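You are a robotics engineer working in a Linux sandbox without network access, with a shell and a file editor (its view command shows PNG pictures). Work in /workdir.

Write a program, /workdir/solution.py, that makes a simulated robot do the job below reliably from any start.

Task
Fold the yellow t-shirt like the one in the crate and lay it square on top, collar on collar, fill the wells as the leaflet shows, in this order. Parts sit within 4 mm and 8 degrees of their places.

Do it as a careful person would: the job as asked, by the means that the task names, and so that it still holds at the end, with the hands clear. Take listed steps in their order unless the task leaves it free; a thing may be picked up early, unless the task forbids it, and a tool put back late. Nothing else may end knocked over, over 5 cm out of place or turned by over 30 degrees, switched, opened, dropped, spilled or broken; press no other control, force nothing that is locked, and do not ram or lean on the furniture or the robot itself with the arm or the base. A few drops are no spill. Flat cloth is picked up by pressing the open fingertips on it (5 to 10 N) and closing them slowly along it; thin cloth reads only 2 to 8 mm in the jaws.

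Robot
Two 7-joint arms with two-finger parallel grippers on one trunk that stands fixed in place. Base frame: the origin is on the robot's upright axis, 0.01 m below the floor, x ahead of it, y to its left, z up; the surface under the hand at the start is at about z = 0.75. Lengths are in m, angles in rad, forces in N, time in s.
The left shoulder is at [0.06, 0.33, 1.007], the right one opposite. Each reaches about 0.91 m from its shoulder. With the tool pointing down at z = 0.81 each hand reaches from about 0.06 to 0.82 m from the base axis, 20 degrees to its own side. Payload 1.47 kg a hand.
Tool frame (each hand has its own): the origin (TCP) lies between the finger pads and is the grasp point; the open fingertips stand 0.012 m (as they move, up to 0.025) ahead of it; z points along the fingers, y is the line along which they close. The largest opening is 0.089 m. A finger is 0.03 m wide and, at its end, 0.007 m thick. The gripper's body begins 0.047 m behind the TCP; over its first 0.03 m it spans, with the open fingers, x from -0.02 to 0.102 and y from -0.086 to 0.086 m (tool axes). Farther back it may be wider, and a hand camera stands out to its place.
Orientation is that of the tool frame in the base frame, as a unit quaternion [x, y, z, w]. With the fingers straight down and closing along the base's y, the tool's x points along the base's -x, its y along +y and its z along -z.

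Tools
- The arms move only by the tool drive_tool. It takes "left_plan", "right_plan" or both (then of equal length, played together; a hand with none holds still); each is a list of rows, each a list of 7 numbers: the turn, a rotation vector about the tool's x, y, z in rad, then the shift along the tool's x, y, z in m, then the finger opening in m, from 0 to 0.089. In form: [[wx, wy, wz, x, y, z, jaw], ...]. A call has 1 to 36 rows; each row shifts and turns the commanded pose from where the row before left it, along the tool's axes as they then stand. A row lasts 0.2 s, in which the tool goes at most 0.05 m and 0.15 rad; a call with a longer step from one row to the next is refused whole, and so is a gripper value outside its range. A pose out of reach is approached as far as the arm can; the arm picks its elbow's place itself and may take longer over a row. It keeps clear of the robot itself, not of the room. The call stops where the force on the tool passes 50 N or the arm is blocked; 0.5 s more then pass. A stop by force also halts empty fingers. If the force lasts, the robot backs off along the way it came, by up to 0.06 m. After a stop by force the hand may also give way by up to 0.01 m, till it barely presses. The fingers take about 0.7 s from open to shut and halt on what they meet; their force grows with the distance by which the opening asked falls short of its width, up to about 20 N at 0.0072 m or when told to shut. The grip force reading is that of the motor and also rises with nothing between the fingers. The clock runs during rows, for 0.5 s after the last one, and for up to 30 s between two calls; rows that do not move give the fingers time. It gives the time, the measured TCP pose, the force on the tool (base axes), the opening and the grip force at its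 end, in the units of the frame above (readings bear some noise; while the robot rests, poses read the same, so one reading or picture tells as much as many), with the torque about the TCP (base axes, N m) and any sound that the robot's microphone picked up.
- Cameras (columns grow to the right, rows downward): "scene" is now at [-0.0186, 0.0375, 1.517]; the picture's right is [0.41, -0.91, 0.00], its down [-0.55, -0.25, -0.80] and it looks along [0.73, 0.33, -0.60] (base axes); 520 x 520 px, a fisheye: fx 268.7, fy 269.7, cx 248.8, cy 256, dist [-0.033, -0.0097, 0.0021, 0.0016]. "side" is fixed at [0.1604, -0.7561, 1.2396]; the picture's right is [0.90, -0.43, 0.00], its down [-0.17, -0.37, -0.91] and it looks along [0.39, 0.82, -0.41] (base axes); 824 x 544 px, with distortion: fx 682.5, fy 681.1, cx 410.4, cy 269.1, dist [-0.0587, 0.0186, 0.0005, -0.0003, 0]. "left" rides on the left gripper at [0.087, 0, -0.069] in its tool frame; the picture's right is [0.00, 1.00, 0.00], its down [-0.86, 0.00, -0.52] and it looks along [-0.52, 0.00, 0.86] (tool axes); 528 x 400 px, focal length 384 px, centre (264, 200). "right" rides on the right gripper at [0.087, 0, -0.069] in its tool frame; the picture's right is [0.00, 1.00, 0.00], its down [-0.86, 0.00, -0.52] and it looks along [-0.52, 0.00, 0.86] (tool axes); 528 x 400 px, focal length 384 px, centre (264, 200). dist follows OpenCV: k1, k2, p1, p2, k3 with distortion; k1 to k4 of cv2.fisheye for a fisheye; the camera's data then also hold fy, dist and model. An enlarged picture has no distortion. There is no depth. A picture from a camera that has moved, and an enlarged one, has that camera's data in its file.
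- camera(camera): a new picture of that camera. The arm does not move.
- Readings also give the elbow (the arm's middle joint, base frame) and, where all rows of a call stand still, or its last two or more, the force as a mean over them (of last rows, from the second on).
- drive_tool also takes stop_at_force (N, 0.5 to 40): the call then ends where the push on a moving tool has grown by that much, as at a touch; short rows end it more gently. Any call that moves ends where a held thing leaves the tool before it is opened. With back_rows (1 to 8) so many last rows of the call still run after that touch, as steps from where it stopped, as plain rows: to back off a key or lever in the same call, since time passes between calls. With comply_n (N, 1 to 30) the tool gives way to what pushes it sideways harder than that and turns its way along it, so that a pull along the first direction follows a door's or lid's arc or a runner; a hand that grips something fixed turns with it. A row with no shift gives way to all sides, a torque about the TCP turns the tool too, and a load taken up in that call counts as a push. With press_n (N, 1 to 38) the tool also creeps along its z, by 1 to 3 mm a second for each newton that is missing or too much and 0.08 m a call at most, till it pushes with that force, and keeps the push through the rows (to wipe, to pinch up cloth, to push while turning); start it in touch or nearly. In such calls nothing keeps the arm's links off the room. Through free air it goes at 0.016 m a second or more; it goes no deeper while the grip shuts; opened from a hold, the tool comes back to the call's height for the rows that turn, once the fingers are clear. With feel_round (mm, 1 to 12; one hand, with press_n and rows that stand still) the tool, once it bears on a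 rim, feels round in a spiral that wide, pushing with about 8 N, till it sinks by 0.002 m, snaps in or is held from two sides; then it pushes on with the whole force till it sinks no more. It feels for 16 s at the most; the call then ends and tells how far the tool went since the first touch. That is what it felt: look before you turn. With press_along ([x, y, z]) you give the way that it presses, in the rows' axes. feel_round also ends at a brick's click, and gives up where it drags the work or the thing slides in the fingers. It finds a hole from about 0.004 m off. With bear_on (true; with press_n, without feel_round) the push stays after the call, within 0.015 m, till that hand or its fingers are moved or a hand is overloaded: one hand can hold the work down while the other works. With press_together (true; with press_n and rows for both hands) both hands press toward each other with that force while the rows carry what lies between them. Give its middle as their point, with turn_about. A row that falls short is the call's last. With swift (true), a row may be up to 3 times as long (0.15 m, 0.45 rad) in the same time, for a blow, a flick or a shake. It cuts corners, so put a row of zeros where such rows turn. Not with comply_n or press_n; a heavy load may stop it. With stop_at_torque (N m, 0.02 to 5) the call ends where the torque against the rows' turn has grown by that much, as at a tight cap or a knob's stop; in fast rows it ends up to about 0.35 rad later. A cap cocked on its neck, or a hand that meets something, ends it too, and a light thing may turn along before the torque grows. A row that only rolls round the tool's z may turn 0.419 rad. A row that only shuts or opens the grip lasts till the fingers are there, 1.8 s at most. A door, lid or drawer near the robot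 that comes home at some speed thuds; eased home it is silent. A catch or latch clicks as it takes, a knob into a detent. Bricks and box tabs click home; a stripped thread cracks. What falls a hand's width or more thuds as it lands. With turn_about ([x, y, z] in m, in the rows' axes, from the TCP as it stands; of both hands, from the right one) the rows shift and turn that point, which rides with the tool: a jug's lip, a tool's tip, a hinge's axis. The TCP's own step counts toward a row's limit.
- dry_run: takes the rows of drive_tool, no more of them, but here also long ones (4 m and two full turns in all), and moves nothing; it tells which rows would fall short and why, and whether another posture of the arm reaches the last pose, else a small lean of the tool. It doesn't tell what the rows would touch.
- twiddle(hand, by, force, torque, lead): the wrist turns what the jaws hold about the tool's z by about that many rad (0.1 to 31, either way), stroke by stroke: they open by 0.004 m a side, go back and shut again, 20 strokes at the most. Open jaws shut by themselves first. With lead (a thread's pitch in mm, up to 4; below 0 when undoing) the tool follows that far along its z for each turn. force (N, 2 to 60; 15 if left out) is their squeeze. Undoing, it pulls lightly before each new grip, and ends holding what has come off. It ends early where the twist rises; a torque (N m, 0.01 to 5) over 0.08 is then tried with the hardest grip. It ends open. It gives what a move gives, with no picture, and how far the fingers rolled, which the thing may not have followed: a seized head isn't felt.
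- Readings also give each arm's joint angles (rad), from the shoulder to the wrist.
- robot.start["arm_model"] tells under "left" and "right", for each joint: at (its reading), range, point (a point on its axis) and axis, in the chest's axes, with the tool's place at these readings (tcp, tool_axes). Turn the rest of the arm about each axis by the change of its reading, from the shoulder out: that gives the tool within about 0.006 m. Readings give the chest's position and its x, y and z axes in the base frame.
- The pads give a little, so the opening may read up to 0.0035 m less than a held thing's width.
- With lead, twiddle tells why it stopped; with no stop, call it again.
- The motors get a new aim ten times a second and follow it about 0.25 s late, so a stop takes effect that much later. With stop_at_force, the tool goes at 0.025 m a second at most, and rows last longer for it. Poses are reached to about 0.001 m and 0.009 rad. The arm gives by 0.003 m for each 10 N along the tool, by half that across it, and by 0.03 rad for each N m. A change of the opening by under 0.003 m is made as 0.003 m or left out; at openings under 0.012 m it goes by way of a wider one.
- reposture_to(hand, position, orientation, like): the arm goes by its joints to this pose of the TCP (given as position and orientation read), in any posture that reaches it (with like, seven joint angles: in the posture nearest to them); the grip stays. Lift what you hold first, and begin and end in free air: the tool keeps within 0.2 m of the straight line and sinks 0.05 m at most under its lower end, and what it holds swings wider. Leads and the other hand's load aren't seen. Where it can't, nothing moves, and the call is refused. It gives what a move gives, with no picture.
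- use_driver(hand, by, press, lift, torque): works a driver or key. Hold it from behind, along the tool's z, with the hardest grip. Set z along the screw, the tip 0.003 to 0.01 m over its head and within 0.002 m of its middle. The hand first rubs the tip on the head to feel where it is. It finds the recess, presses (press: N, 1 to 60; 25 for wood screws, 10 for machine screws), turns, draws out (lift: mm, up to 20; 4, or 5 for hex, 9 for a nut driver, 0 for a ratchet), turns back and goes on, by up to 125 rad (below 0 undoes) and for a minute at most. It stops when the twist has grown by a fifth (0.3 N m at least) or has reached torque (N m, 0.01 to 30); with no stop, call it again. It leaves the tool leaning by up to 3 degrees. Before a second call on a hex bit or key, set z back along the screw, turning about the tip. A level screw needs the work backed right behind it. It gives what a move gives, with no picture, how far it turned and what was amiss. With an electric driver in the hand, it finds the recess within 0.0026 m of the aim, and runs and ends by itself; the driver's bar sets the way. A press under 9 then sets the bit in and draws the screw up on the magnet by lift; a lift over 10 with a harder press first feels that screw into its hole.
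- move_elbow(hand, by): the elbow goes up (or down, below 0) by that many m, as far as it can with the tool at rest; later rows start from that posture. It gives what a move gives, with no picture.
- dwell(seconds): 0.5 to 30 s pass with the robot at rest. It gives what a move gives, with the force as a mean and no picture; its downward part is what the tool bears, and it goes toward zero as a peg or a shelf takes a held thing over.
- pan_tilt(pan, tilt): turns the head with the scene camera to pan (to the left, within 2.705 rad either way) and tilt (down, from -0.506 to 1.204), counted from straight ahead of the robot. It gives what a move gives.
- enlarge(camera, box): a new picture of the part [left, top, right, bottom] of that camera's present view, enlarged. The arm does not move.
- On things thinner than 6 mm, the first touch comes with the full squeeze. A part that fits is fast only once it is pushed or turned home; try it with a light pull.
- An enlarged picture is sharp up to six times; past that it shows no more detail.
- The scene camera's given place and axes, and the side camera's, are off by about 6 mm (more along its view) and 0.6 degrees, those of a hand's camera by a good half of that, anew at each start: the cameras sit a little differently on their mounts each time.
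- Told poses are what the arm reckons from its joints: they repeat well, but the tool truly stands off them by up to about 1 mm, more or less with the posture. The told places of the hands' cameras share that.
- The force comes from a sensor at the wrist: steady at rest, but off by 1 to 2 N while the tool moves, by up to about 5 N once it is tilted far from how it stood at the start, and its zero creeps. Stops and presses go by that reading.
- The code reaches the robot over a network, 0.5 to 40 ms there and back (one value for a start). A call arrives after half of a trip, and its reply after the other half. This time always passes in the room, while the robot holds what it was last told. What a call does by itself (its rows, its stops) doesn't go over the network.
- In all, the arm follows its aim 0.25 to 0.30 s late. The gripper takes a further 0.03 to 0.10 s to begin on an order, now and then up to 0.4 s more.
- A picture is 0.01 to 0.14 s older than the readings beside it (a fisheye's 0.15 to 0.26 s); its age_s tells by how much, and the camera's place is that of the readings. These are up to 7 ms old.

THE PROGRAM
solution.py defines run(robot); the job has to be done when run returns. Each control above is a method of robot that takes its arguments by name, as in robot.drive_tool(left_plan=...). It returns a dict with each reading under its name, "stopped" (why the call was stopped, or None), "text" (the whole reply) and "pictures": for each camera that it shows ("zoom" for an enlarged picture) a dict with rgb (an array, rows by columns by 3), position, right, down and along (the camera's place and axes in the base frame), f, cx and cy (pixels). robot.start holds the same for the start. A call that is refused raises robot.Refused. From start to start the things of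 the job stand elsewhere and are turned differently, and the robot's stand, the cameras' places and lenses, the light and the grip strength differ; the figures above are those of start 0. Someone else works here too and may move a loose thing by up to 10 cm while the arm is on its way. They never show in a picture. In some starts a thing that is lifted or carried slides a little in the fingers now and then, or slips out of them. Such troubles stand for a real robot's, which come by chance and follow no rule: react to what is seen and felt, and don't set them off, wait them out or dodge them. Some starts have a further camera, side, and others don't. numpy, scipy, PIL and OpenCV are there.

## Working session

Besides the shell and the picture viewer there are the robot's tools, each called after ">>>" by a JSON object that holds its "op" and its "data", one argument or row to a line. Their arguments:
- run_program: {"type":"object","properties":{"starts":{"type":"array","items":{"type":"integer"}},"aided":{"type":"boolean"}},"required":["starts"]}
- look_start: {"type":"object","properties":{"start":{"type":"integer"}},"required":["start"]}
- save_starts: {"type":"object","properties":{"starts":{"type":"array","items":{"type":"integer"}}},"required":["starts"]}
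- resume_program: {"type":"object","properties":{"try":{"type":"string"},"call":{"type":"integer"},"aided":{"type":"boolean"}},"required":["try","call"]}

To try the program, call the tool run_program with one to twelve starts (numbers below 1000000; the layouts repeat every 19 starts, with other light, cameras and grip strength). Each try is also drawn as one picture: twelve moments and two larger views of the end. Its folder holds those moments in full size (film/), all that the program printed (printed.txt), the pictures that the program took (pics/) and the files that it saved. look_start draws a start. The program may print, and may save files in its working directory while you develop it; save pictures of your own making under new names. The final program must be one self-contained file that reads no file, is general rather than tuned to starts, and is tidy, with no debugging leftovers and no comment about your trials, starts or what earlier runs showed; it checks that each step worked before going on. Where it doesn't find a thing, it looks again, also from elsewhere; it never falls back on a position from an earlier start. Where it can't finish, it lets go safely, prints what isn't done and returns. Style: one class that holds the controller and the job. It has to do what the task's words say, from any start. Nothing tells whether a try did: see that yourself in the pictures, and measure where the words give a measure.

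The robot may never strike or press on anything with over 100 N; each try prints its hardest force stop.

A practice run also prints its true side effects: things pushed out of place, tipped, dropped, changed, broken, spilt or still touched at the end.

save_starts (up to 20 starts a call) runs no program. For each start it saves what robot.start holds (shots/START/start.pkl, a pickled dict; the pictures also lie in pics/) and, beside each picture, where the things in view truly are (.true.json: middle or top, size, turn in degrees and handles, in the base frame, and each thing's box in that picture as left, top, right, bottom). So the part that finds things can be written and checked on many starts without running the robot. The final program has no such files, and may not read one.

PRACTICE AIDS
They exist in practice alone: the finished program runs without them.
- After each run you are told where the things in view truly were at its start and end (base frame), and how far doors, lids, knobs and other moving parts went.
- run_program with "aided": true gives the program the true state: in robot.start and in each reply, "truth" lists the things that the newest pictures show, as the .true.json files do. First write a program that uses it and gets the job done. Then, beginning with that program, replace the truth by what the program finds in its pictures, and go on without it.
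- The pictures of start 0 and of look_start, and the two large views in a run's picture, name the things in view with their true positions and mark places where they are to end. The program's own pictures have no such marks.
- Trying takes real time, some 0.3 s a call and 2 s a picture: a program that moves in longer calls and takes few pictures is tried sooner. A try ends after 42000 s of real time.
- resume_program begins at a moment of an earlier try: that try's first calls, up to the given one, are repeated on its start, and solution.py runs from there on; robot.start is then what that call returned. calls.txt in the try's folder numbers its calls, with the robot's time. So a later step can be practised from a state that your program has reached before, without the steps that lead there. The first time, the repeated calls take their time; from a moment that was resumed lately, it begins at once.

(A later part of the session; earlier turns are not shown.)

```bash
cd /workdir && cat src/20_see.py src/22_cal.py src/24_fit.py
```

```text
    # ------------------------------------------------------------------ finding the bench, the crate and the parts

    def find_crate(self, shots, guess, span, turn, cell):
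        levels = {RIM: outline(CRATE, CRATE_INSIDE), STRIP: outline(*(part.well for part in PARTS.values()))}
        return next(self.matches(shots, levels, guess, span, np.arange(-turn, turn + 1e-6, 8 * cell), cell))

    def search(self):
        """Look round with both hands until the crate shows. Gives its rough frame."""
        for h, bearings in (('right', (0.3, -0.3)), ('left', (-0.4, 0.1)), ('right', (0.8, -0.9)), ('left', (0.7, -0.9))):
            for bearing in bearings:
                middle = self.shoulder(h)[:2] + 0.64 * ray(bearing)
                frame, score = self.find_crate([self.look(h, middle, 0.64, slant=0.3)], at(middle, 0.0), 0.35, 1.1, 0.003)
                if 0.17 < score < 0.4:
                    frame, score = self.find_crate([self.look(h, frame[:2], 0.6, slant=0.2)], frame, 0.1, 0.3, 0.003)
                if score > 0.3:
                    return frame
            self.park(h)
        raise RuntimeError('the crate is nowhere in sight')

    def find_front_edge(self, shots):
        """A frame on the bench's front edge, with x across it."""
        along = np.arange(-0.45, 0.45, 0.003)
        line = np.stack([0 * along, along], -1), 0 * along
        return next(self.matches(shots, {0.0: line}, np.zeros(3), (0.07, 0.002), np.arange(-0.1, 0.1, 0.004), 0.002))

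    def rebase(self, frame, z=0.0):
        self.origin = self.origin + self.axes.apply(at(frame[:2], z))
        self.axes = self.axes * Rotation.from_euler('z', frame[2])

    def survey(self):
        """Find the crate, calibrate both hand cameras and set the bench frame."""
        self.park(*HANDS)
        crate = self.search()
        self.rebase(at(outward(crate, [-0.28, CRATE[3] / 2]), crate[2]))
        self.park(*HANDS)
        shots, heights = [], []
        for h in HANDS:
            aim = np.array([0.16, np.clip(self.shoulder(h)[1], -0.27, 0.3)])
            views = [self.look(h, aim + offset, *view) for offset, *view in (
                ((0, 0), 0.58, 0, 0), ((0, 0.13), 0.45, 1.4, 0.1), ((0, 0), 0.3, 1.4, 0),
                ((0.1, 0), 0.45, 0, 0.45), ((0, 0), 0.3, -1.4, 0), ((0, -0.13), 0.45, -1.4, 0.1))]
            heights.append(self.calibrate(h, views, aim))
            shots += views
            self.park(h)
        self.rebase(np.zeros(3), min(np.mean(heights), min(heights) + 0.0015))
        edge, score = self.find_front_edge(shots)
        if score < 0.25:
            raise RuntimeError("the bench's edge does not show")
        self.rebase(edge)
        self.crate = np.array([0.28, -CRATE[3] / 2, 0.0])
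        self.locate_crate()

    def locate_crate(self):
        h = self.nearer(self.crate)
        for turn, span in ((0.0, 0.12), (0.7, 0.3), (-0.7, 0.3)):
            shot = self.look(h, self.crate[:2] - [0.03, 0], 0.55, turn)
            frame, score = self.find_crate([shot], self.crate, span, 0.5, 0.003)
            if score > 0.25:
                self.crate = self.find_crate([shot], frame, 0.012, 0.024, 0.001)[0]
                return
        raise RuntimeError('the crate is no longer in sight')

    def take_stock(self, mishaps=()):
        """See which parts sit in their wells, find the others, and stand up again any that has fallen."""
        self.done = [name for name in self.done if name not in PARTS or self.sits(name)]
        self.parts = {name: self.well(name) for name in PARTS if name in self.done}
        barred, self.ruled_out = [(self.crate, CRATE[2:])] + [(frame, (0.03,)) for frame in self.ruled_out], []
        for x, ys in ((0.1, (-0.45, -0.25, -0.05, 0.15)), (0.32, (-0.52, -0.36, -0.2, -0.04)), (0.14, (0.15, 0.4, 0.65)),
                      (0.04, (-0.55, -0.35, -0.15, 0.05))):
            if len(self.parts) < len(PARTS):
                shots = [self.look(self.nearer((x, y)), (x, y), 0.45, slant=0.4) for y in ys]
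                for name in set(PARTS) - set(self.parts):
                    frame = self.find_standing(name, shots, [x + 0.06, np.mean(ys)], (0.2, np.ptp(ys) / 2 + 0.15))
                    if frame is not None and all(beyond(*place, frame[:2]) > 0 for place in barred):
                        self.parts[name] = frame
        for name in PARTS:
            if name not in self.parts:
                self.recover(name, *self.find_fallen(name, mishaps))

    def find_fallen(self, name, mishaps):
        """Look for a part's colours, first where things went wrong, and then closely at what shows them.
        Gives the part's middle and its turn."""
        fits, enough = [(0.0,)], 0.08 if len(PARTS[name].size) == 1 else 0.15
        for xy in [*mishaps, (0.2, -0.36), (0.2, -0.1), (0.2, 0.2), (0.2, 0.5)]:
            for place in islice(self.sightings(name, self.look_around(at(xy, RIM), 0.45)), 4):
                views = self.look_around(place, 0.31)
                fits.append(self.fit_part(name, views, self.fit_part(name, views, place)[1]))
                self.note('FALLEN', name, place, *fits[-1][:2], fits[-1][2].apply(UP))
                if fits[-1][0] > enough + 0.1:
                    break
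            score, *pose = max(fits, key=lambda fit: fit[0])
            if score > enough:
                return pose
        raise RuntimeError('the %s is nowhere in sight' % name)

    def triangulate(self, shots, pixels, valid, slack):
        """Where features (pixels per picture) lie, and by what angles their lines of sight miss them."""
        eyes, lines = map(np.array, zip(*(self.sight(s, p) for s, p in zip(shots, pixels))))
        eyes = eyes + slack
        across = (np.eye(3) - lines[..., None] * lines[..., None, :]) * valid[..., None, None]
        points = np.linalg.solve(across.sum(0), np.einsum('snij,sj->ni', across, eyes)[..., None])[..., 0]
        away = points - eyes[:, None]
        return points, np.einsum('snij,snj->sni', across, away / norm(away)[..., None])[valid]

    def calibrate(self, h, shots, middle):
        """Work out how a hand's camera sits on its mount. Gives the height at which it sees the bench top."""
        cell = 0.0012
        XY = grid(middle - 0.3, middle + 0.3, cell)
        maps, seen = [], []
        for shot in shots:
            grey = np.log(self.sample(shot, shot['rgb'], at(XY, 0.01)).sum(-1, dtype=np.float32) + 30)
            grey = cv2.GaussianBlur(grey, (0, 0), 1.0) - cv2.GaussianBlur(grey, (0, 0), 5)
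            grey /= np.sqrt(cv2.GaussianBlur(grey ** 2, (0, 0), 8)) + 0.01
            maps.append(np.clip(128 + 50 * grey, 0, 255).astype(np.uint8))
            seen.append(cv2.erode((self.sample(shot, self.unhidden(shot), at(XY, 0.01)) > 0.99).astype(np.uint8), disc(16)))
        first = cv2.goodFeaturesToTrack(maps[0], 700, 0.02, 10, mask=seen[0], blockSize=11)
        tracks, valid = [], []
        for image, shown in zip(maps, seen):
            there, found, error = cv2.calcOpticalFlowPyrLK(maps[0], image, first, None, winSize=(23, 23), maxLevel=2)
            back = cv2.calcOpticalFlowPyrLK(image, maps[0], there, None, winSize=(23, 23), maxLevel=2)[0]
            shown = cv2.remap(shown, there, None, cv2.INTER_NEAREST)
            valid.append(((found > 0) & (shown > 0) & (error < 22) & (norm(back - first) < 0.4))[:, 0])
            tracks.append(XY[0, 0] + cell * there[:, 0, ::-1])
        keep = np.sum(valid, 0) >= 3
        if keep.sum() < 25:
            raise RuntimeError('the %s camera shows too little detail' % h)
        valid = np.array(valid)[:, keep]
        pixels = [self.project(shot, at(track[keep], 0.01)) for shot, track in zip(shots, tracks)]
        scatter = np.array([0.003, 0.003, 0.007] + [0.006] * 3 + [0.0008] * 3 * len(shots))

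        def scene(x):
            self.mount[h], slack = np.split(x * scatter, [6])
            return self.triangulate(shots, pixels, valid, slack.reshape(-1, 3))

        best = least_squares(lambda x: np.append(scene(x)[1] / 0.0007, x), 0 * scatter, loss='soft_l1', f_scale=1.5).x
        heights = scene(best)[0][:, 2]
        crowd = (abs(heights - heights[:, None]) < 0.002).sum(1)
        lowest = heights[crowd > 0.5 * crowd.max()].min()
        return np.median(heights[abs(heights - lowest - 0.001) < 0.004])

    def edge_map(self, shots, XY, z):
        """The edges that the pictures show at height z, as vectors at twice their angle."""
        total, count = 0.0, 0.0
        for shot in shots:
            image = cv2.GaussianBlur(shot['rgb'].astype(np.float32), (0, 0), 0.5)
            image = cv2.GaussianBlur(lightness(self.sample(shot, image, at(XY, z))), (0, 0), 0.7)
            edge = ((np.gradient(image, axis=0) + 1j * np.gradient(image, axis=1)) ** 2).mean(-1)
            seen = cv2.erode(self.sample(shot, self.unhidden(shot), at(XY, z)), disc(3)) > 0.99
            total = total + seen * edge / (abs(edge) + 0.06 * np.sqrt(abs(edge)) + 1e-9)
            count = count + seen
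        return np.dstack([total.real, total.imag]).astype(np.float32) / np.maximum(count, 1, dtype=np.float32)[..., None]

    def matches(self, shots, levels, guess, span, turns=(0.0,), cell=0.001):
        """Frames near guess in which outlines, {height: outline}, lie on edges, best first, with scores up to 1."""
        extent = int(max(norm(points).max() for points, _ in levels.values()) / cell) + 2
        reach = (extent + 4) * cell + np.asarray(span)
        XY = grid(guess[:2] - reach, guess[:2] + reach, cell)
        levels = [(self.edge_map(shots, XY, z), *shape) for z, shape in levels.items()]

        def everywhere(turn, edges, points, normals):
            kernel = np.zeros((2 * extent + 1, 2 * extent + 1, 2), np.float32)
            index = np.round(outward(np.array([extent, extent, turn]), points / cell)).astype(int)
            np.add.at(kernel, tuple(index.T), ray(2 * (normals + turn)) / len(points))
            return sum(cv2.filter2D(edges[..., k], -1, kernel[..., k], borderType=cv2.BORDER_CONSTANT) for k in (0, 1))

        def around(places, turn, edges, points, normals):
            index = (places[:, None] + outward(np.array([0, 0, turn]), points) - XY[0, 0]) / cell
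            found = cv2.remap(edges, index[..., ::-1].astype(np.float32), None, cv2.INTER_CUBIC)
            return (found * ray(2 * (normals + turn))).sum(-1).mean(-1)

        table = np.array([np.mean([everywhere(guess[2] + turn, *level) for level in levels], 0) for turn in turns])
        table[:, (abs(XY - guess[:2]) > span).any(-1)] = -1
        while table.max() > -1:
            k, i, j = np.unravel_index(table.argmax(), table.shape)
            table[:, norm(XY - XY[i, j]) < 0.012] = -1
            places = XY[i, j] + grid([-1.5, -1.5], [1.6, 1.6], 0.15).reshape(-1, 2) * cell
            fine = guess[2] + turns[k] + (np.linspace(-1, 1, 15) * (turns[1] - turns[0]) if len(turns) > 1 else np.zeros(1))
            scores = np.array([np.mean([around(places, turn, *level) for level in levels], 0) for turn in fine])
            k, i = np.unravel_index(scores.argmax(), scores.shape)
            yield np.array([*places[i], fine[k]]), scores.max()

    def tops(self, name, shots, near, span, base=0.0):
        """Frames in which the pictures show the top of a part standing at height base, best first, with their scores."""
        part = PARTS[name]
        turns = np.arange(0, np.pi, 0.1) if len(part.size) > 1 else (0.0,)
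        return self.matches(shots, {base + part.height: outline((0, 0, *part.top))}, at(near[:2], 0.0), span, turns)

    def find_top(self, name, shots, near, base=0.0):
        frame, score = next(self.tops(name, shots, near, 0.02, base))
        self.note('top', name, score)
        return frame if score > 0.4 else None

    def layers(self, name, shots):
        """Each picture with what tells a part in it: brightness, what is not hidden, and the masks of its colours."""
        return [(shot, cv2.GaussianBlur(np.dstack([lightness(shot['rgb']), self.unhidden(shot),
                                                   *map(colours(shot['rgb']).get, LEAVES | PARTS[name].bands)]), (0, 0), 0.7))
                for shot in shots]

    def likeness(self, name, layers, middles, turns, blur):
        """How well a part in each of many poses fits the edges and the colours of the pictures."""
        part, axes, tally = PARTS[name], turns.as_matrix(), 0.0
        ring, normals, top, _ = (a[::2] for size in (part.size, part.top) for a in outline((0, 0, *size)))
        posts, half = ring if len(part.size) == 1 else np.sign(ring) * part.size / 2, part.height / 2
        for shot, image in layers:
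            def seen(points):
                return self.sample(shot, image, middles[:, None] + points @ axes.swapaxes(1, 2))

            eye = (self.camera(shot)[0] - middles)[:, None] @ axes
            facing = np.maximum(((eye[..., :2] - ring) * ray(normals)).sum(-1) / norm(eye), 0)
            aside = (eye[..., 0] * posts[:, 1] - eye[..., 1] * posts[:, 0]) / norm(eye[..., :2] - posts)
            sides = at(posts[np.stack([aside.argmin(1), aside.argmax(1)] * 12, 1)], np.linspace(-0.9, 0.6, 24) * half)
            edge = np.concatenate([sides, at(ring, -half) + 0 * eye, at(top, half) + 0 * eye], 1)
            shown = np.concatenate([facing >= 0, (facing > 0) | (eye[..., 2] < -half), (facing > 0) | (eye[..., 2] > half)], 1)
            across = np.cross(edge - eye, np.concatenate([[UP] * 24, *[at(ray(normals + np.pi / 2), 0.0)] * 2]))
            outer, inner = (seen(edge + side * blur * across / norm(across)[..., None]) for side in (1, -1))
            terms = [(1 - 0.25 / (0.25 + norm((outer - inner)[..., :3])), shown * (outer[..., 3] * inner[..., 3] > 0.98))]
            for k, band in enumerate((LEAVES | part.bands).values()):
                wall = seen(at(np.tile(ring, (5, 1)), np.linspace(*band, 5).repeat(24) * part.height - half))
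                terms.append((wall[..., 4 + k], wall[..., 3] * np.tile(facing, 5)))
            if len(part.size) > 1:      # a carton's ends have the colour of its sides
                end = seen(at(0.6 * top, half) * np.where(UP, np.sign(eye), 1))
                terms[-1] = np.concatenate([terms[-1], (end[..., -1], end[..., 3] * abs(eye[..., 2]) / norm(eye))], -1)
            tally = tally + np.array([((value * weight).sum(1), weight.sum(1) + 0.5) for value, weight in terms])
        edges, leaves, *tints = tally[:, 0] / tally[:, 1]
        enough = np.minimum(tally[0, 1] / 100, 1)
        return enough * edges ** 3 * (1 + leaves) * np.exp(np.log(np.add(tints, 0.03)).mean(0))

    def find_standing(self, name, shots, near, span):
        """The frame in which the pictures show a part standing on the bench, or None."""
        frames, scores = map(np.array, zip(*islice(self.tops(name, shots, near, span), 12)))
        scores *= self.likeness(name, self.layers(name, shots), at(frames[:, :2], PARTS[name].height / 2),
                                Rotation.from_rotvec(frames[:, 2:] * UP), 0.003)
        return frames[scores.argmax()] if scores.max() > (0.02 if len(PARTS[name].size) == 1 else 0.06) else None

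    def fit_part(self, name, shots, near):
        """How well a part fits the pictures near a point, however it lies, with its middle and its turn."""
        layers, chance, found = self.layers(name, shots), np.random.default_rng(0), {}
        for tipped in (0.0, 0.9, np.pi / 2):
            middles = near + chance.normal(0, [0.008, 0.008, 0.015], (1000, 3))
            turns = Rotation.from_euler('zxz', chance.normal([0, tipped, 0], [9, 0.15, 9], (1000, 3)))
            for spread in np.geomspace(0.005, 0.0004, 16):
                scores = self.likeness(name, layers, middles, turns, 0.0015 + spread) * (turns.apply(UP)[:, 2] > -0.6)
                best = np.argsort(-scores)[:30].repeat(8)
                found[tipped] = scores[best[0]], middles[best[0]], turns[best[0]]
                flips = Rotation.from_euler('zx', np.pi * (chance.random((len(best), 2)) < 0.1) * [0.5, 1])
                middles = middles[best] + chance.normal(0, 0.8 * spread, (len(best), 3))
                turns = turns[best] * flips * Rotation.from_rotvec(chance.normal(0, 30 * spread, (len(best), 3)))
        return max(found.values(), key=lambda fit: fit[0])

    def sightings(self, name, shots):
        """Points over the bench at which all pictures that show them have a part's colours, likeliest first."""
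        XY = grid([0.0, -0.62], [0.5, 0.7], 0.007)
        places = np.concatenate([at(XY, z) for z in np.arange(0.02, 0.1, 0.01)])
        total, count = 0.0, 0.0
        for shot in shots:
            masks = colours(cv2.GaussianBlur(shot['rgb'], (0, 0), 1.0))
            spread = 0.015 * shot['f'] / self.camera(shot)[0][2]
            tint = np.mean([np.log(cv2.GaussianBlur(masks[colour].astype(np.float32), (0, 0), spread) + 0.001) for colour in PARTS[name].bands], 0)
            seen = self.sample(shot, self.unhidden(shot), places) > 0.99
            total, count = total + seen * self.sample(shot, tint, places), count + seen
        tint = np.where(count > 2, np.exp(total / np.maximum(count, 1)), 0.0).ravel()
        places, least = places.reshape(-1, 3), max(0.015, 0.3 * tint.max())
        while tint.max() > least:
            yield places[tint.argmax()]
            tint[norm(places - places[tint.argmax()]) < 0.05] = 0
```

```bash
cd /workdir && cat src/30_parts.py src/60_job.py
```

```text
    # ------------------------------------------------------------------ handling the parts and the crate

    def well(self, name):
        return at(outward(self.crate, PARTS[name].well[:2]), self.crate[2])

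    def pile(self):
        return at(outward(self.crate, PILE[:2]), self.crate[2])

    def standing(self, but=None):
        """Frame, footprint and height of each part."""
        return [(frame, PARTS[name].size, PARTS[name].height + FLOOR * (name in self.done))
                for name, frame in self.parts.items() if name != but]

    def obstacles(self, but=None):
        """Frame, footprint and height of everything on the bench."""
        things = [(self.crate, CRATE[2:], RIM), (self.pile(), np.add(PILE[2:], 0.02), PILE_TOP + 0.035 * ('shirt' in self.done))]
        if self.cloth is not None and but != 'shirt':
            things.append((*self.box(self.bench[self.cloth]), 0.08))
        return things + self.standing(but)

    def clearance(self, way, things):
        """The least distance between the gripper at a way point and the bench or these obstacles."""
        p, R, jaw = way
        hull = [(x, side * (jaw / 2 + y), z) for x in (-0.016, 0, 0.016) for side in (1, -1)
                for y, z in ((0, self.tip(jaw)), (0.008, self.tip(jaw)), (0.014, 0), (0.024, -0.022), (0.041, -0.047))]
        hull += [(x, y, z) for y in (-0.04, 0, 0.04)
                 for x, z in ((-0.02, -0.047), (0.04, -0.047), (0.102, -0.047), (0.115, -0.075), (-0.04, -0.08), (-0.045, -0.12))]
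        hull = p + R.apply(hull)
        return np.min([hull[:, 2]] + [np.maximum(beyond(frame, size, hull[:, :2]), hull[:, 2] - top) for frame, size, top in things])

    def grip_way(self, name, xy, base, yaw, lean, play):
        """The way point that has the fingers round the upper end of a part standing at xy."""
        part = PARTS[name]
        R = tool(yaw, lean)
        pads = self.tips_at(xy, base + max(part.height - 0.04, 0.029), R, part.size[-1])[0] + R.apply(UP * 0.006)
        return at(xy, pads[2]) - R.apply(UP * 0.006), R, min(part.size[-1] + play, WIDE)

    def plan_grip(self, name, goal, base):
        """The hand, the lean, and the tool's headings at a part and at its goal that suit best, or None."""
        plans, things = [], self.obstacles(name)
        for h in HANDS:
            for lean in np.arange(0, 1.1, 0.1):
                ends = []
                for frame, z, play in ((self.parts[name], 0.0, 0.022), (goal, base, 0.01)):
                    options = [(9.0, 0.0)]
                    for yaw in frame[2] + np.arange(0, 6.28, np.pi / (1 if len(PARTS[name].size) > 1 else 12)):
                        turn = abs(wrap(yaw - self.bearing(h, frame)))
                        way = self.grip_way(name, frame[:2], z, yaw, lean, play)
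                        if turn < 2.3 and self.stretch(h, *way[:2]) < WRIST_REACH - 0.008:
                            options.append((0.1 * turn + 150 * max(0.0, (0.001 if z else 0.008) - self.clearance(way, things)), yaw))
                    ends.append(min(options))
                plans.append((ends[0][0] + ends[1][0] + lean + self.distance(h, goal), h, lean, ends[0][1], ends[1][1]))
        return min(plans)[1:] if min(plans)[0] < 4 else None

    def confirm(self, name, shots, within):
        """The frame in which close pictures show a part, if that is near enough to where it was."""
        frame = self.find_top(name, shots, self.parts[name])
        if frame is None:
            self.ruled_out.append(self.parts[name])
        if frame is None or norm(frame[:2] - self.parts[name][:2]) > within:
            raise RuntimeError('the %s is not where it was' % name)
        return frame

    def pick(self, name, h, yaw, lean):
        """Close a hand on a part, after a last look from just above it."""
        p, R, _ = self.grip_way(name, self.parts[name][:2], 0.0, yaw, lean, 0.022)
        self.travel({h: (p + UP * 0.1, R, WIDE)})
        self.confirm(name, [self.picture(h)], 0.005)
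        self.grasp(name, h, p, R, PARTS[name].size[-1])

    def grasp(self, name, h, p, R, width):
        self.go(h, (p + UP * 0.045, R, width + 0.022))
        if self.go(h, (p, R, width + 0.022), stop_at_force=4) or not self.arrived(h, (p, R)):
            self.note('ROUND', self.pose(h)[0] - p, self.last[h + '_wrist_force'], self.last['stopped'])
            raise RuntimeError('the fingers do not get round the ' + name)
        self.go(h, (p, R, width + 0.006), (p, R, width - 0.005), rest=1)
        self.note('grip', name, h, R.apply(UP), self.width(h), self.last[h + '_grip_force'])
        if abs(self.width(h) - width) > 0.004:
            raise RuntimeError('the %s is not in the fingers' % name)
        self.holding.add(h)

    def route(self, name, h, start, goal):
        """Points, with heights, that take a part to its goal as low as may be within the reach of a hand."""
        vias = np.vstack([grid([0.03, -0.53], [0.42, 0.64], 0.02).reshape(-1, 2), (start + goal) / 2])
        vias = vias[norm(vias - self.shoulder(h)[:2]) <= max(0.72, self.distance(h, start), self.distance(h, goal))]
        share = np.linspace(0, 1, 60)[:, None, None]
        path = np.concatenate([start + share * (vias - start), vias + share * (goal - vias)])
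        room = norm(PARTS[name].size) / 2 + 0.015
        tops = np.max([(top + 0.006) * (beyond(frame, size, path) < room) for frame, size, top in self.obstacles(name)], 0)
        best = np.argmin(8 * tops.max(0) + norm(vias - start) + norm(vias - goal) + 0.01 * norm(vias - vias[-1]))
        path, tops = path[:, best], tops[:, best]
        steps = np.unique(np.cumsum(norm(np.diff(path, axis=0))) // 0.02, return_index=True)[1]
        return at(path, (tops - 2 * norm(path - path[:, None])).max(1) + 0.013)[[*steps, -1]]

    def carry(self, name, h, goal, yaws, lean, higher=0.0):
        start = self.parts[name][:2]
        path = self.route(name, h, start, goal[:2])
        ends = (self.bearing(h, xy) + wrap(yaw - self.bearing(h, xy)) for xy, yaw in zip((start, goal), yaws))
        self.go(h, *(self.grip_way(name, p[:2], p[2] + higher, yaw, lean, -0.005) for p, yaw in zip(path, np.linspace(*ends, len(path)))), step=0.03)

    def seat(self, name, h, goal, yaw, lean):
        """Lower the held part into its well; where it meets the edge, try again a little to the side."""
        def way(offset, z):
            return self.grip_way(name, goal[:2] + offset, z, yaw, lean, -0.005)

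        def height():
            return self.pose(h)[0][2] - way(0, 0.0)[0][2]

        rings = [0.0014 * ring * ray(yaw + np.pi * (i // 2 / (3 * ring) + i % 2 + 1)) for ring in (1, 2) for i in range(6 * ring)]
        jams = 0
        for offset in [np.zeros(2)] + rings:
            self.go(h, way(offset, STRIP + 0.006), rest=1)
            if not self.go(h, way(offset, STRIP - 0.007), step=0.0012, stop_at_force=2.5) or height() < STRIP - 0.004:
                self.go(h, way(offset, FLOOR - 0.003), step=0.002, stop_at_force=7)
                self.note('seated', offset, height(), self.last[h + '_wrist_force'])
                if height() < STRIP - 0.009:
                    return True
                jams += 1
            blocked = height() > STRIP + 0.003
            self.note('rim', offset, height())
            self.go(h, way(offset, max(height(), STRIP) + 0.006))
            if blocked or jams == 3:
                break
        return False

    def release(self, h, play):
        self.holding.discard(h)
        self.go(h, self.shifted(h, 0, min(self.width(h) + play, WIDE)), rest=1)
        self.go(h, self.shifted(h, UP * 0.06), step=0.03, slack=np.inf)

    def set_down(self, name, h, goal, way):
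        p, R, jaw = way
        self.go(h, (p + UP * 0.018, R, jaw), step=0.03)
        self.go(h, (p - UP * 0.005, R, jaw), step=0.002, stop_at_force=3)
        self.parts[name] = goal
        self.release(h, 0.014)

    def awkwardness(self, h, way, things):
        """How badly a way point suits an arm, for its reach, the turn of its wrist and the room round the gripper."""
        p, R, _ = way
        ahead = (p - R.apply(UP * WRIST) - self.shoulder(h))[:2] @ ray(self.bearing(h, p))
        turn = abs(self.yaw_of(h, p, R) - self.bearing(h, p))
        short = self.stretch(h, p, R) - WRIST_REACH + 0.01, 0.18 - ahead, turn - 2.7, 0.002 - self.clearance(way, things)
        return 150 * np.maximum(short, 0).sum() + 0.03 * turn ** 2 + 1 + R.apply(UP)[2] + abs(R.apply([0, 1, 0])[2])

    def plan_recovery(self, name, middle, turn, goal):
        """The hand, the width to grip, and way points to take a fallen part and to put it down at a goal:
        upright or, if the arm cannot turn it so far, on its side."""
        part, things, plans = PARTS[name], self.obstacles(name), []

        def way(middle, turn, yaw, lean, width):
            R, up = turn * tool(yaw, lean), max(part.height / 2 - 0.03, 0.004) * np.clip(4 * np.cos(lean) + 0.7, 0, 1)
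            return middle + turn.apply(UP * up) - R.apply(UP * 0.006), R, width + 0.02

        for h, lean, across in product(HANDS, np.arange(-2.4, 2.5, 0.12), range(len(part.size))):
            width, depth = part.size[across - 1], part.size[across]
            takes, puts = [], []
            for yaw, lift in product(np.arange(0, 6.28, np.pi / (1 if len(part.size) > 1 else 24)), (0, 0.005, 0.01, 0.014)):
                take = way(middle + UP * lift, turn, yaw + across * np.pi / 2, lean, width)
                if take[1].apply(UP)[2] < -0.35:
                    takes.append((self.awkwardness(h, take, things) + 40 * lift, take))
            for yaw, tipped in product(self.bearing(h, goal) + np.arange(-2.4, 2.5, 0.3), (0, 0.13, 0.26, np.pi / 2)):
                z = (part.height * np.cos(tipped) + depth * np.sin(tipped)) / 2
                put = way(at(goal[:2], z), tilt(-tipped * np.sign(lean), yaw), yaw, lean, width)
                if put[1].apply(UP)[2] < -0.35:
                    lengthwise = (tipped > 1) * abs(np.cos(yaw - self.bearing(h, goal)))
                    puts.append((self.awkwardness(h, put, things) + min(2 * tipped, 1.5) + lengthwise, put))
            if takes and puts:
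                (cost, take), (more, put) = (min(options, key=lambda option: option[0]) for options in (takes, puts))
                plans.append((cost + more, h, width, take, put))
        cost, *plan = min(plans, key=lambda plan: plan[0])
        self.note('RECOVER', cost, plan[0], plan[2][1].apply(UP), plan[3][1].apply(UP), (plan[3][1] * plan[2][1].inv() * turn).apply(UP), goal)
        if cost > 4:
            raise RuntimeError('there is no way to grip the ' + name)
        return plan

    def recover(self, name, middle, turn):
        """Take a part from however it lies or stands and set it upright on a free spot."""
        self.parts[name] = at(middle[:2], heading(turn.apply([1, 0, 0])))
        foot, upright = middle - UP * PARTS[name].height / 2, turn.apply(UP)[2] > 0.99
        if upright and norm(foot - at(self.well(name)[:2], FLOOR)) < 0.004:
            self.done.append(name)
        elif not upright or foot[2] > 0.006 or beyond(self.crate, CRATE[2:], foot[:2]) < 0:
            goal = self.free_spot(name, (0.05, middle[1]))
            h, width, (p, R, _), (q, S, _) = self.plan_recovery(name, middle, turn, goal)
            self.travel({h: (p + UP * 0.1, R, WIDE)})
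            self.grasp(name, h, p, R, width)
            self.go(h, self.shifted(h, UP * 0.09), step=0.02)
            self.travel({h: (q + UP * 0.03, S, self.jaw[h])})
            self.set_down(name, h, goal, (q, S, self.jaw[h]))
            if (S * R.inv() * turn).apply(UP)[2] < 0.5:
                raise RuntimeError('the %s still lies on its side' % name)

    def intrusion(self, name, points):
        """How far a part standing at these points reaches into the room that the shirt and the crate need."""
        rooms = [(np.array([0.3, self.line + 0.06, 0.0]), (0.8, 0.88))]
        for a, b in pairwise(self.berths.values()):
            rooms += [(frame, np.add(CRATE[2:], 0.016)) for frame in np.linspace(a, b, 4)[1:] if norm(a - b) > 0]
        return norm(PARTS[name].size) / 2 - np.min([beyond(frame, size, points) for frame, size in rooms], 0)

    def free_spot(self, name, near, lasting=True):
        """A place on the bench for a part that is clear of everything and, if it is to last, of the work to come."""
        spots = grid([0.05, -0.53], [0.36, 0.74], 0.01).reshape(-1, 2)
        room = np.min([beyond(frame, size, spots) for frame, size, _ in self.obstacles(name)], 0)
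        cost = norm(spots - near) - 30 * np.minimum(room, 0.062)
        cost += 100 * np.maximum(self.intrusion(name, spots), -0.01) if lasting and 'shirt' not in self.done else 0.0
        cost += 10 * np.min([[max(0.78, self.distance(h, spot), self.distance(h, self.parts[name])) for spot in spots] for h in HANDS], 0)
        return at(spots[cost.argmin()], 0.0)

    def plan_move(self, name, goal, base):
        """Like plan_grip; where no grip serves both ends, the part is first set down between the arms."""
        if self.plan_grip(name, goal, base) is None:
            between = self.free_spot(name, (0.05, np.mean([self.shoulder(h)[1] for h in HANDS])), lasting=False)
            if self.plan_grip(name, between, 0.0):
                self.move_part(name, between)
        plan = self.plan_grip(name, goal, base)
        if plan is None:
            raise RuntimeError('there is no way to grip the ' + name)
        return plan

    def move_part(self, name, goal=None):
        """One attempt to take a part to a place on the bench or, without one, into its well."""
        base = FLOOR if goal is None else 0.0
        h = self.plan_move(name, self.well(name) if base else goal, base)[0]
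        if base:
            goal = self.locate_well(name, h)
        views = [self.look(h, self.parts[name][:2], 0.27, turn, 0.25, PARTS[name].height) for turn in (1.2, -1.2)]
        self.parts[name] = self.confirm(name, views, 0.03)
        h, lean, *yaws = self.plan_move(name, goal, base)
        frame = self.parts[name]
        self.pick(name, h, yaws[0], lean)
        self.carry(name, h, goal, yaws, lean)
        if not base:
            return self.set_down(name, h, goal, self.grip_way(name, goal[:2], 0.0, yaws[1], lean, -0.005))
        if not self.seat(name, h, goal, yaws[1], lean):
            self.parts[name] = goal
            self.put_back(name, h, frame, yaws, lean)
            raise RuntimeError('the %s does not go into its well' % name)
        self.release(h, 0.011)

    def put_back(self, name, h, frame, yaws, lean):
        """Take the held part back to the bench: away from its edge, as it may hang askew, or else to its former frame."""
        spot = self.free_spot(name, outward(self.crate, [-0.1, -0.25]))
        if self.awkwardness(h, self.grip_way(name, spot[:2], 0.0, yaws[1], lean, 0.014), self.obstacles(name)) < 1:
            frame, yaws = spot, (yaws[1], yaws[1])
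        self.carry(name, h, frame, yaws[::-1], lean, 0.015)
        self.set_down(name, h, frame, self.grip_way(name, frame[:2], 0.0, yaws[0], lean, -0.005))

    def locate_well(self, name, h):
        for _ in range(2):
            shots = [self.look(h, self.well(name)[:2], 0.3, turn, 0.0, STRIP) for turn in (1.2, -1.2)]
            empty = [other for other in PARTS if other not in self.done][:2]
            wells = outline(*((*np.subtract(PARTS[other].well[:2], PARTS[name].well[:2]), *PARTS[other].well[2:]) for other in empty))
            frame, score = next(self.matches(shots, {STRIP: wells}, self.well(name), 0.01, cell=0.0007))
            self.note('well', name, frame - self.well(name), score)
            if score > 0.35:
                self.crate = self.crate + frame - self.well(name)
                return frame
            self.locate_crate()
        raise RuntimeError('the well of the %s does not show' % name)

    def sits(self, name):
        """Whether a part is seen to stand on the floor of its well."""
        well = self.well(name)
        shots = [self.look(self.nearer(well), well[:2], 0.27, turn, slant, FLOOR + PARTS[name].height) for turn, slant in ((0.6, 0), (0, 0.6))]
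        frame = self.find_top(name, shots, well, FLOOR)
        self.note('sits', name, None if frame is None else frame - well)
        return frame is not None and norm(frame[:2] - well[:2]) < 0.005

    def wall_grip(self, h, place, yaw, frames):
        """Way points that have a hand on a place of the crate's wall with the crate in each of these frames, or None."""
        for lean in np.arange(0, 1.0, 0.05):
            ways = [self.tips_at(outward(frame, place), 0.013, tool(frame[2] + yaw, lean), 0.0) for frame in frames]
            if max(self.stretch(h, *way[:2]) for way in ways) < WRIST_REACH - 0.008:
                return ways if min(self.clearance((p, R, 0.024), self.standing()) for p, R, _ in ways) > 0.004 else None
        return None

    def crate_grip(self, goal):
        """The hand on the wall, and way points from where the crate is toward a goal, as far as the hands reach."""
        hole, way = PARTS['coffee tin'].well, goal - self.crate
        near, left = np.add(CRATE[2:], CRATE_INSIDE[2:]) / [-4, 4]
        for share in np.arange(1, min(0.9, 0.03 / norm(way[:2])), -0.1):
            frames = self.crate, self.crate + share * way
            ways = dict(left=self.wall_grip('left', (hole[0], left), 0.0, frames),
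                        right=[self.tips_at(outward(frame, hole[:2]), 0.014, tool(frame[2]), 0.026) for frame in frames])
            reached = ways['left'] and max(self.stretch('right', *pin[:2]) for pin in ways['right']) < WRIST_REACH
            if reached and 'coffee tin' not in self.done:
                return 'left', ways
        for y, h in product((-0.02, 0.03, -0.06, 0.08, 0.13), HANDS):
            grip = ((0.0, left), 0.0) if abs(way[1]) > 0.5 * abs(way[0]) else ((near, y), -OUTWARD[h])
            ways = self.wall_grip(h, *grip, (self.crate, self.crate + min(1.0, 0.07 / norm(way[:2])) * way))
            if ways:
                return h, {h: ways}
        raise RuntimeError('the crate is out of reach')

    def slide_crate(self, goal):
        """Slide the crate to a frame, with one hand on its wall and, if they can, the fingers of the other in an empty well."""
        for _ in range(7):
            if norm(self.crate[:2] - goal[:2]) < 0.012:
                return
            h, ways = self.crate_grip(goal)
            self.travel({k: (w[0][0] + UP * 0.035, w[0][1], 0.024 if k == h else 0.014) for k, w in ways.items()})
            if self.move({k: [(*w[0][:2], self.jaw[k])] for k, w in ways.items()}, 0.004, stop_at_force=5):
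                raise RuntimeError('the fingers do not get a hold on the crate')
            self.move({k: w[:1] for k, w in ways.items()}, rest=1)
            if not 0.004 < self.width(h) < 0.012:
                raise RuntimeError("the crate's wall is not in the fingers")
            stuck = self.move({k: w[1:] for k, w in ways.items()}, stop_at_force=18)
            self.note('slid', self.crate, stuck, [self.last[k + '_wrist_force'] for k in ways])
            self.move({k: [self.shifted(k, UP * z, 0.022) for z in (0, 0, 0.05)] for k in ways}, 0.03)
            self.crate = self.crate + at((self.pose(h)[0] - ways[h][0][0])[:2], 0.0)
            self.locate_crate()
            if stuck:
                break
        raise RuntimeError('the crate does not slide')

    # ------------------------------------------------------------------ the job

    def withdraw(self):
        """Put down whatever is still held, open the hands and take them out of the way."""
        laden = [h for h in HANDS if h in self.holding and self.width(h) > self.jaw[h] + 0.0006][:1]
        for h in sorted(set(HANDS) - self.parked - set(laden), key=lambda h: -self.pose(h)[0][2]):
            self.release(h, 0.014)
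            self.park(h)
        for h in laden:
            tips = self.fingertips(h)
            if self.jaw[h] == 0 and (tips[2] > 0.03 or tips[0] < 0):
                self.lay_aside(h)
            self.holding.discard(h)
            self.go(h, self.shifted(h, -UP * max(0.0, self.fingertips(h)[2] - 0.02)), stop_at_force=3, slack=np.inf)
            self.release(h, 0.014)
            self.park(h)

    def persist(self, step, *arguments, tries=4):
        """Do a step; where it goes wrong, withdraw, look at everything anew and try it again."""
        for attempt in range(tries):
            try:
                if attempt:
                    mishaps = [self.pose(h)[0][:2] for h in set(HANDS) - self.parked]
                    self.withdraw()
                    if self.line is not None:
                        self.locate_crate()
                        self.take_stock(mishaps)
                return step(*arguments)
            except (RuntimeError, self.robot.Refused) as trouble:
                if attempt == tries - 1:
                    raise
                print('Trying again:', trouble)
                self.trouble()

    def plan_bench(self):
        """Choose where to spread and halve the shirt, and where to have the crate meanwhile, for both hands to reach.
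        The berths are the crate's frames along its track: to be filled, as found, out of the way, and to take the shirt."""
        def slid(x, y):
            return at(outward(self.crate, [x, y]), self.crate[2])

        def cost(plan):
            x, y, line = plan
            short = [self.distance(h, outward(slid(x, y), [0.122, PILE[1] + SIDE[h] * 0.075])) - 0.89 for h in HANDS]
            short += [self.distance('right', (self.draw_depth(line) + 0.41, line - 0.075)) - 0.845, 5 * (wall + y + 0.169 - line)]
            return 20 * np.maximum(short, 0).sum() + 0.1 * (y != aside) + 0.3 * (y + abs(line - self.line)) + 0.2 * (x < 0) - 2 * x

        wall, shifts = self.crate[1] + CRATE[3] / 2, np.arange(0, -0.255, -0.01)
        far = np.array([self.distance('right', (0.25, wall + shift + 0.22)) for shift in shifts])
        aside = 0.0 if far[0] < 0.89 else shifts[np.argmin(abs(far - 0.84))]
        self.line = np.clip(self.shoulder('left')[1] - 0.13, wall + aside + 0.31, wall + aside + (0.31 if aside else 0.4))
        x, y, self.fold_line = min(product(np.arange(0, -0.21, -0.04), aside + np.arange(0, 0.27, 0.02),
                                           self.line + np.arange(-0.14, 0.11, 0.02)), key=cost)
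        last = self.well('soap carton')
        nearer = -0.03 * (self.distance(self.nearer(last), last) > 0.81)
        self.berths = dict(fill=slid(nearer, 0), home=slid(0, 0), aside=slid(0, aside), bend=slid(0, y), load=slid(x, y))
        self.note('PLAN', aside, x, y, self.line, self.fold_line, cost((x, y, self.fold_line)))

    def make_room(self):
        """Move aside the parts that are in the way, and the crate if need be."""
        self.observe((0.22, self.berths['home'][1] + 0.6))
        if not self.parts:
            self.take_stock()
        for name in sorted(self.parts, key=lambda name: self.parts[name][1]):
            if self.intrusion(name, self.parts[name][:2]) > 0:
                self.move_part(name, self.free_spot(name, self.parts[name][:2]))
        self.slide_crate(self.berths['aside'])

    def pack_shirt(self):
        if not self.folded:
            if norm(self.crate[:2] - self.berths['aside'][:2]) > 0.025 or self.cloth is None:
                self.fetch_shirt()
                self.bring_crate(self.berths['aside'])
            self.fold_sides(self.unfold())
            self.fold_in_half()
        self.bring_crate(self.berths['load'])
        self.lay_on_pile()
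        self.check_pile()
        self.done.append('shirt')

    def bring_crate(self, berth):
        """Slide the crate to a berth, going along the bench only at the depth at which it was found."""
        self.locate_crate()
        home = self.berths['home']
        ys = [inward(home, frame[:2])[1] for frame in (self.crate, berth)]
        for y in ys if abs(ys[0] - ys[1]) > 0.02 else ():
            self.persist(self.slide_crate, at(outward(home, [0, y]), home[2]))
        self.persist(self.slide_crate, berth)

    def return_crate(self):
        if self.berths and norm(self.crate[:2] - self.berths['home'][:2]) > 0.038:
            self.bring_crate(self.berths['fill'])

    def fill_wells(self):
        for name in PARTS:
            if name not in self.done:
                self.move_part(name)
                self.done.append(name)
                self.parts[name] = self.well(name)
                if not self.sits(name):
                    raise RuntimeError('the %s does not sit in its well' % name)

    def work(self):
        self.persist(self.survey, tries=3)
        self.plan_bench()
        self.persist(self.make_room, tries=8)
        self.persist(self.pack_shirt, tries=self.V.get('tries', 4))
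        self.bring_crate(self.berths['fill'])
        self.persist(self.fill_wells, tries=14)

    def run(self):
        for step in self.work, self.withdraw, self.return_crate, self.withdraw:
            try:
                step()
            except (RuntimeError, self.robot.Refused) as trouble:
                print('Stopped:', trouble)
        missing = [name for name in ('shirt', *PARTS) if name not in self.done]
        print('Not packed: ' + ', '.join(missing) if missing else 'The crate is packed.')
```

```bash
cd /workdir && ls -d runs/*3043* ; d=$(ls -d runs/*3043*|tail -1); sed -n 495,530p $d/calls.txt | cut -c1-260; cat $d/printed.txt | head -30; cat dev/raw.py; cat dev/cmpk.py
```

```text
runs/062_start3043
495 752.0 s drive_tool
496 753.7 s drive_tool
497 754.5 s drive_tool
498 754.5 s camera
499 755.7 s drive_tool
500 756.5 s drive_tool
501 756.5 s camera
502 757.7 s drive_tool
503 758.5 s drive_tool
504 758.5 s camera
505 760.3 s drive_tool
506 761.5 s drive_tool
507 762.3 s drive_tool
508 762.3 s camera
509 764.4 s drive_tool
510 765.1 s drive_tool
511 765.2 s camera
512 766.4 s drive_tool
513 767.2 s drive_tool
514 767.2 s camera
515 769.6 s drive_tool
516 771.3 s drive_tool
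517 772.0 s drive_tool
518 772.1 s camera
519 775.5 s reposture_to
520 777.5 s drive_tool
521 779.1 s drive_tool
522 779.9 s drive_tool
523 779.9 s camera
524 781.8 s reposture_to
525 783.0 s drive_tool
526 783.8 s drive_tool
527 783.8 s camera
528 786.6 s reposture_to
529 788.5 s drive_tool
530 789.3 s drive_tool
Trying again: stopped in row 6 (right hand): the held thing left the tool; the commanded pose is now the measured one
Trying again: the coffee tin is nowhere in sight
Trying again: the coffee tin is nowhere in sight
Trying again: the coffee tin is nowhere in sight
Trying again: the coffee tin is nowhere in sight
Trying again: the coffee tin is nowhere in sight
Trying again: the coffee tin is nowhere in sight
Trying again: the coffee tin is nowhere in sight
Trying again: the coffee tin is nowhere in sight
Trying again: the coffee tin is nowhere in sight
Trying again: the coffee tin is nowhere in sight
Trying again: the coffee tin is nowhere in sight
Trying again: the coffee tin is nowhere in sight
Stopped: the coffee tin is nowhere in sight
Not packed: coffee tin, honey jar, nut tin, soap carton
"""raw.py RUN start first last cols [pattern] : montage of the program's own pictures"""
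import sys,glob,cv2,numpy as np
run,s,a,b,cols=sys.argv[1],sys.argv[2],*map(int,sys.argv[3:6]);pat=sys.argv[6] if len(sys.argv)>6 else '*';step=int(sys.argv[7]) if len(sys.argv)>7 else 1
F=[f for f in sorted(glob.glob(f'/workdir/runs/{run}_start{s}/pics/*_{pat}.png'),key=lambda f:int(f.split('/')[-1].split('_')[0])) if a<=int(f.split('/')[-1].split('_')[0])<=b][::step]
w=1900//cols;h=w*400//528;ims=[]
for f in F:
    im=cv2.resize(cv2.imread(f),(w,h),interpolation=cv2.INTER_AREA);cv2.putText(im,f.split('/')[-1][:-4],(3,14),0,0.5,(255,0,255),2);ims.append(im)
ims+=[0*ims[0]]*(-len(ims)%cols)
cv2.imwrite('/workdir/tmp/a.png',np.vstack([np.hstack(ims[i:i+cols]) for i in range(0,len(ims),cols)]))
import sys
sys.path.insert(0,'/workdir/dev')
from replay import *
def one(d):
    cv2.setNumThreads(1)
    b=replay(d,400 if '3038' not in d and '3043' not in d else 40);i=b.i+2;sh=b.S[i:i+4];out=dict(d=d[-4:],stock={},close=[],crate=[])
    for k in (0,0.6):
        KK[0]=k;f,s=b.find_crate([b.S[b.i-1]],b.crate,0.012,0.024,0.001);out['crate'].append((*f,s))
        for name in PARTS:
            fr,sc=map(np.array,zip(*islice(b.tops(name,sh,[0.16,-0.15],(0.2,0.45)),12)))
            lk=sc*b.likeness(name,b.layers(name,sh),at(fr[:,:2],PARTS[name].height/2),Rotation.from_rotvec(fr[:,2:]*UP),0.003)
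            j=lk.argmax();far=(norm(fr[:,:2]-fr[j,:2])>0.04)&(beyond(b.crate,CRATE[2:],fr[:,:2])>0)
            out['stock'][name,k]=(*fr[j],sc[j],lk[j],lk[far].max(initial=0))
    for n in range(i+4,len(b.S)-1):
        two=b.S[n:n+2]
        for dist in (0.27,0.3):
            a,c=[b.local(s['position']+dist*s['axes'][:,2]) for s in two]
            if norm(a-c)<0.006 and two[0]['axes'][:,0]@two[1]['axes'][:,0]<-0.5:
                res=[]
                for k in (0,0.6):
                    KK[0]=k
                    if dist==0.27:
                        name=min(PARTS,key=lambda m:abs(PARTS[m].height-(a+c)[2]/2));f,s=next(b.tops(name,two,a,0.02))
                    else:
                        if k==0: name=max(PARTS,key=lambda m:next(b.matches(two,{STRIP:outline((0,0,*PARTS[m].well[2:]))},at(a[:2],0.),0.01,cell=0.001))[1])
                        f,s=next(b.matches(two,{STRIP:outline((0,0,*PARTS[name].well[2:]))},at(a[:2],0.),0.01,cell=0.0007))
                    res.append((*f,s))
                out['close'].append((dist,name,res))
    return out
from multiprocessing import Pool
D=[d for p in '062_*,061_*,060_*,052_*,047_*'.split(',') for d in sorted(glob.glob('/workdir/runs/'+p))]
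pickle.dump(Pool(2).map(one,D,1),open('/workdir/tmp/cmpk.pkl','wb'))
```

```bash
cd /workdir && d=runs/062_start3043; grep -n -v "camera\|drive_tool$" $d/calls.txt | sed -n 1,80p | tail -30; sed -n 425,470p $d/calls.txt; ls $d | head -20; ls $d/film; python dev/raw.py 062 3043 440 482 5
```

```text
223:223 333.1 s reposture_to
225:225 335.4 s reposture_to
230:230 346.0 s dwell
231:231 348.5 s reposture_to
235:235 352.7 s reposture_to
245:245 367.9 s reposture_to
249:249 372.9 s reposture_to
254:254 379.3 s dwell
261:261 392.9 s reposture_to
265:265 397.0 s reposture_to
275:275 412.4 s reposture_to
279:279 416.7 s reposture_to
289:289 434.3 s reposture_to
293:293 438.4 s reposture_to
303:303 454.4 s reposture_to
307:307 459.4 s reposture_to
317:317 475.4 s reposture_to
321:321 480.4 s reposture_to
325:325 485.5 s reposture_to
326:326 489.2 s reposture_to
332:332 504.3 s dwell
338:338 514.4 s reposture_to
341:341 519.1 s reposture_to
345:345 522.6 s reposture_to
349:349 526.3 s reposture_to
351:351 530.1 s reposture_to
355:355 537.3 s reposture_to
356:356 539.2 s reposture_to
358:358 541.4 s dwell
364:364 555.6 s reposture_to
425 660.0 s reposture_to
426 661.2 s drive_tool
427 662.9 s drive_tool
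428 664.8 s reposture_to
429 667.4 s drive_tool
430 668.1 s drive_tool
431 668.2 s camera
432 672.3 s reposture_to
433 673.5 s drive_tool
434 674.3 s drive_tool
435 674.3 s camera
436 679.0 s reposture_to
437 680.2 s drive_tool
438 681.0 s drive_tool
439 681.0 s camera
440 686.0 s reposture_to
441 687.2 s drive_tool
442 688.0 s drive_tool
443 688.1 s camera
444 693.4 s reposture_to
445 694.6 s drive_tool
446 695.4 s drive_tool
447 695.4 s camera
448 698.6 s reposture_to
449 699.8 s drive_tool
450 699.8 s camera
451 701.0 s drive_tool
452 703.4 s drive_tool
453 704.7 s drive_tool
454 706.3 s drive_tool
455 707.5 s drive_tool
456 708.7 s drive_tool
457 710.5 s reposture_to
458 711.7 s drive_tool
459 713.5 s reposture_to
460 714.7 s drive_tool
461 715.5 s drive_tool
462 715.5 s camera
463 719.2 s reposture_to
464 720.4 s drive_tool
465 721.2 s drive_tool
466 721.2 s camera
467 722.4 s drive_tool
468 723.2 s drive_tool
469 723.2 s camera
470 724.5 s drive_tool
calls.txt
film
film.png
pics
printed.txt
solution.py
00_0s.png
01_70s.png
02_196s.png
03_379s.png
04_647s.png
05_890s.png
06_1359s.png
07_1855s.png
08_2282s.png
09_2665s.png
10_3277s.png
11_3646s.png
```

View /workdir/tmp/a.png

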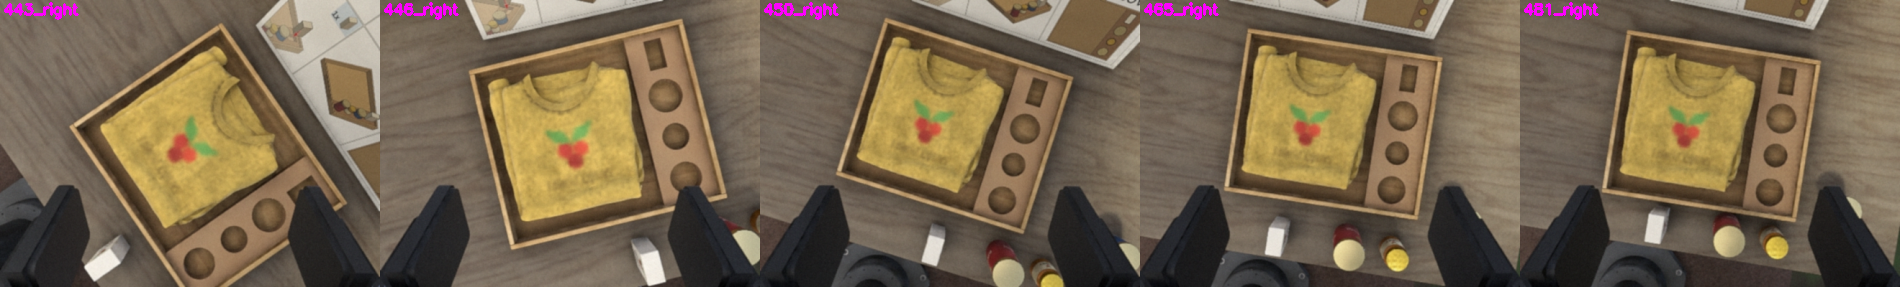

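```bash
cd /workdir && d=runs/062_start3043; ls $d/pics | grep png | sort -n | awk -F_ '$1>480 && $1<560' | tr '\n' ' '; python dev/raw.py 062 3043 485 540 4
```

```text
481_right.png 485_right.png 489_right.png 494_right.png 498_right.png 501_right.png 513_right.png 517_right.png 521_right.png 524_right.png 528_left.png 533_right.png 537_right.png 541_right.png 545_right.png 550_left.png 553_left.png 556_left.png 
```

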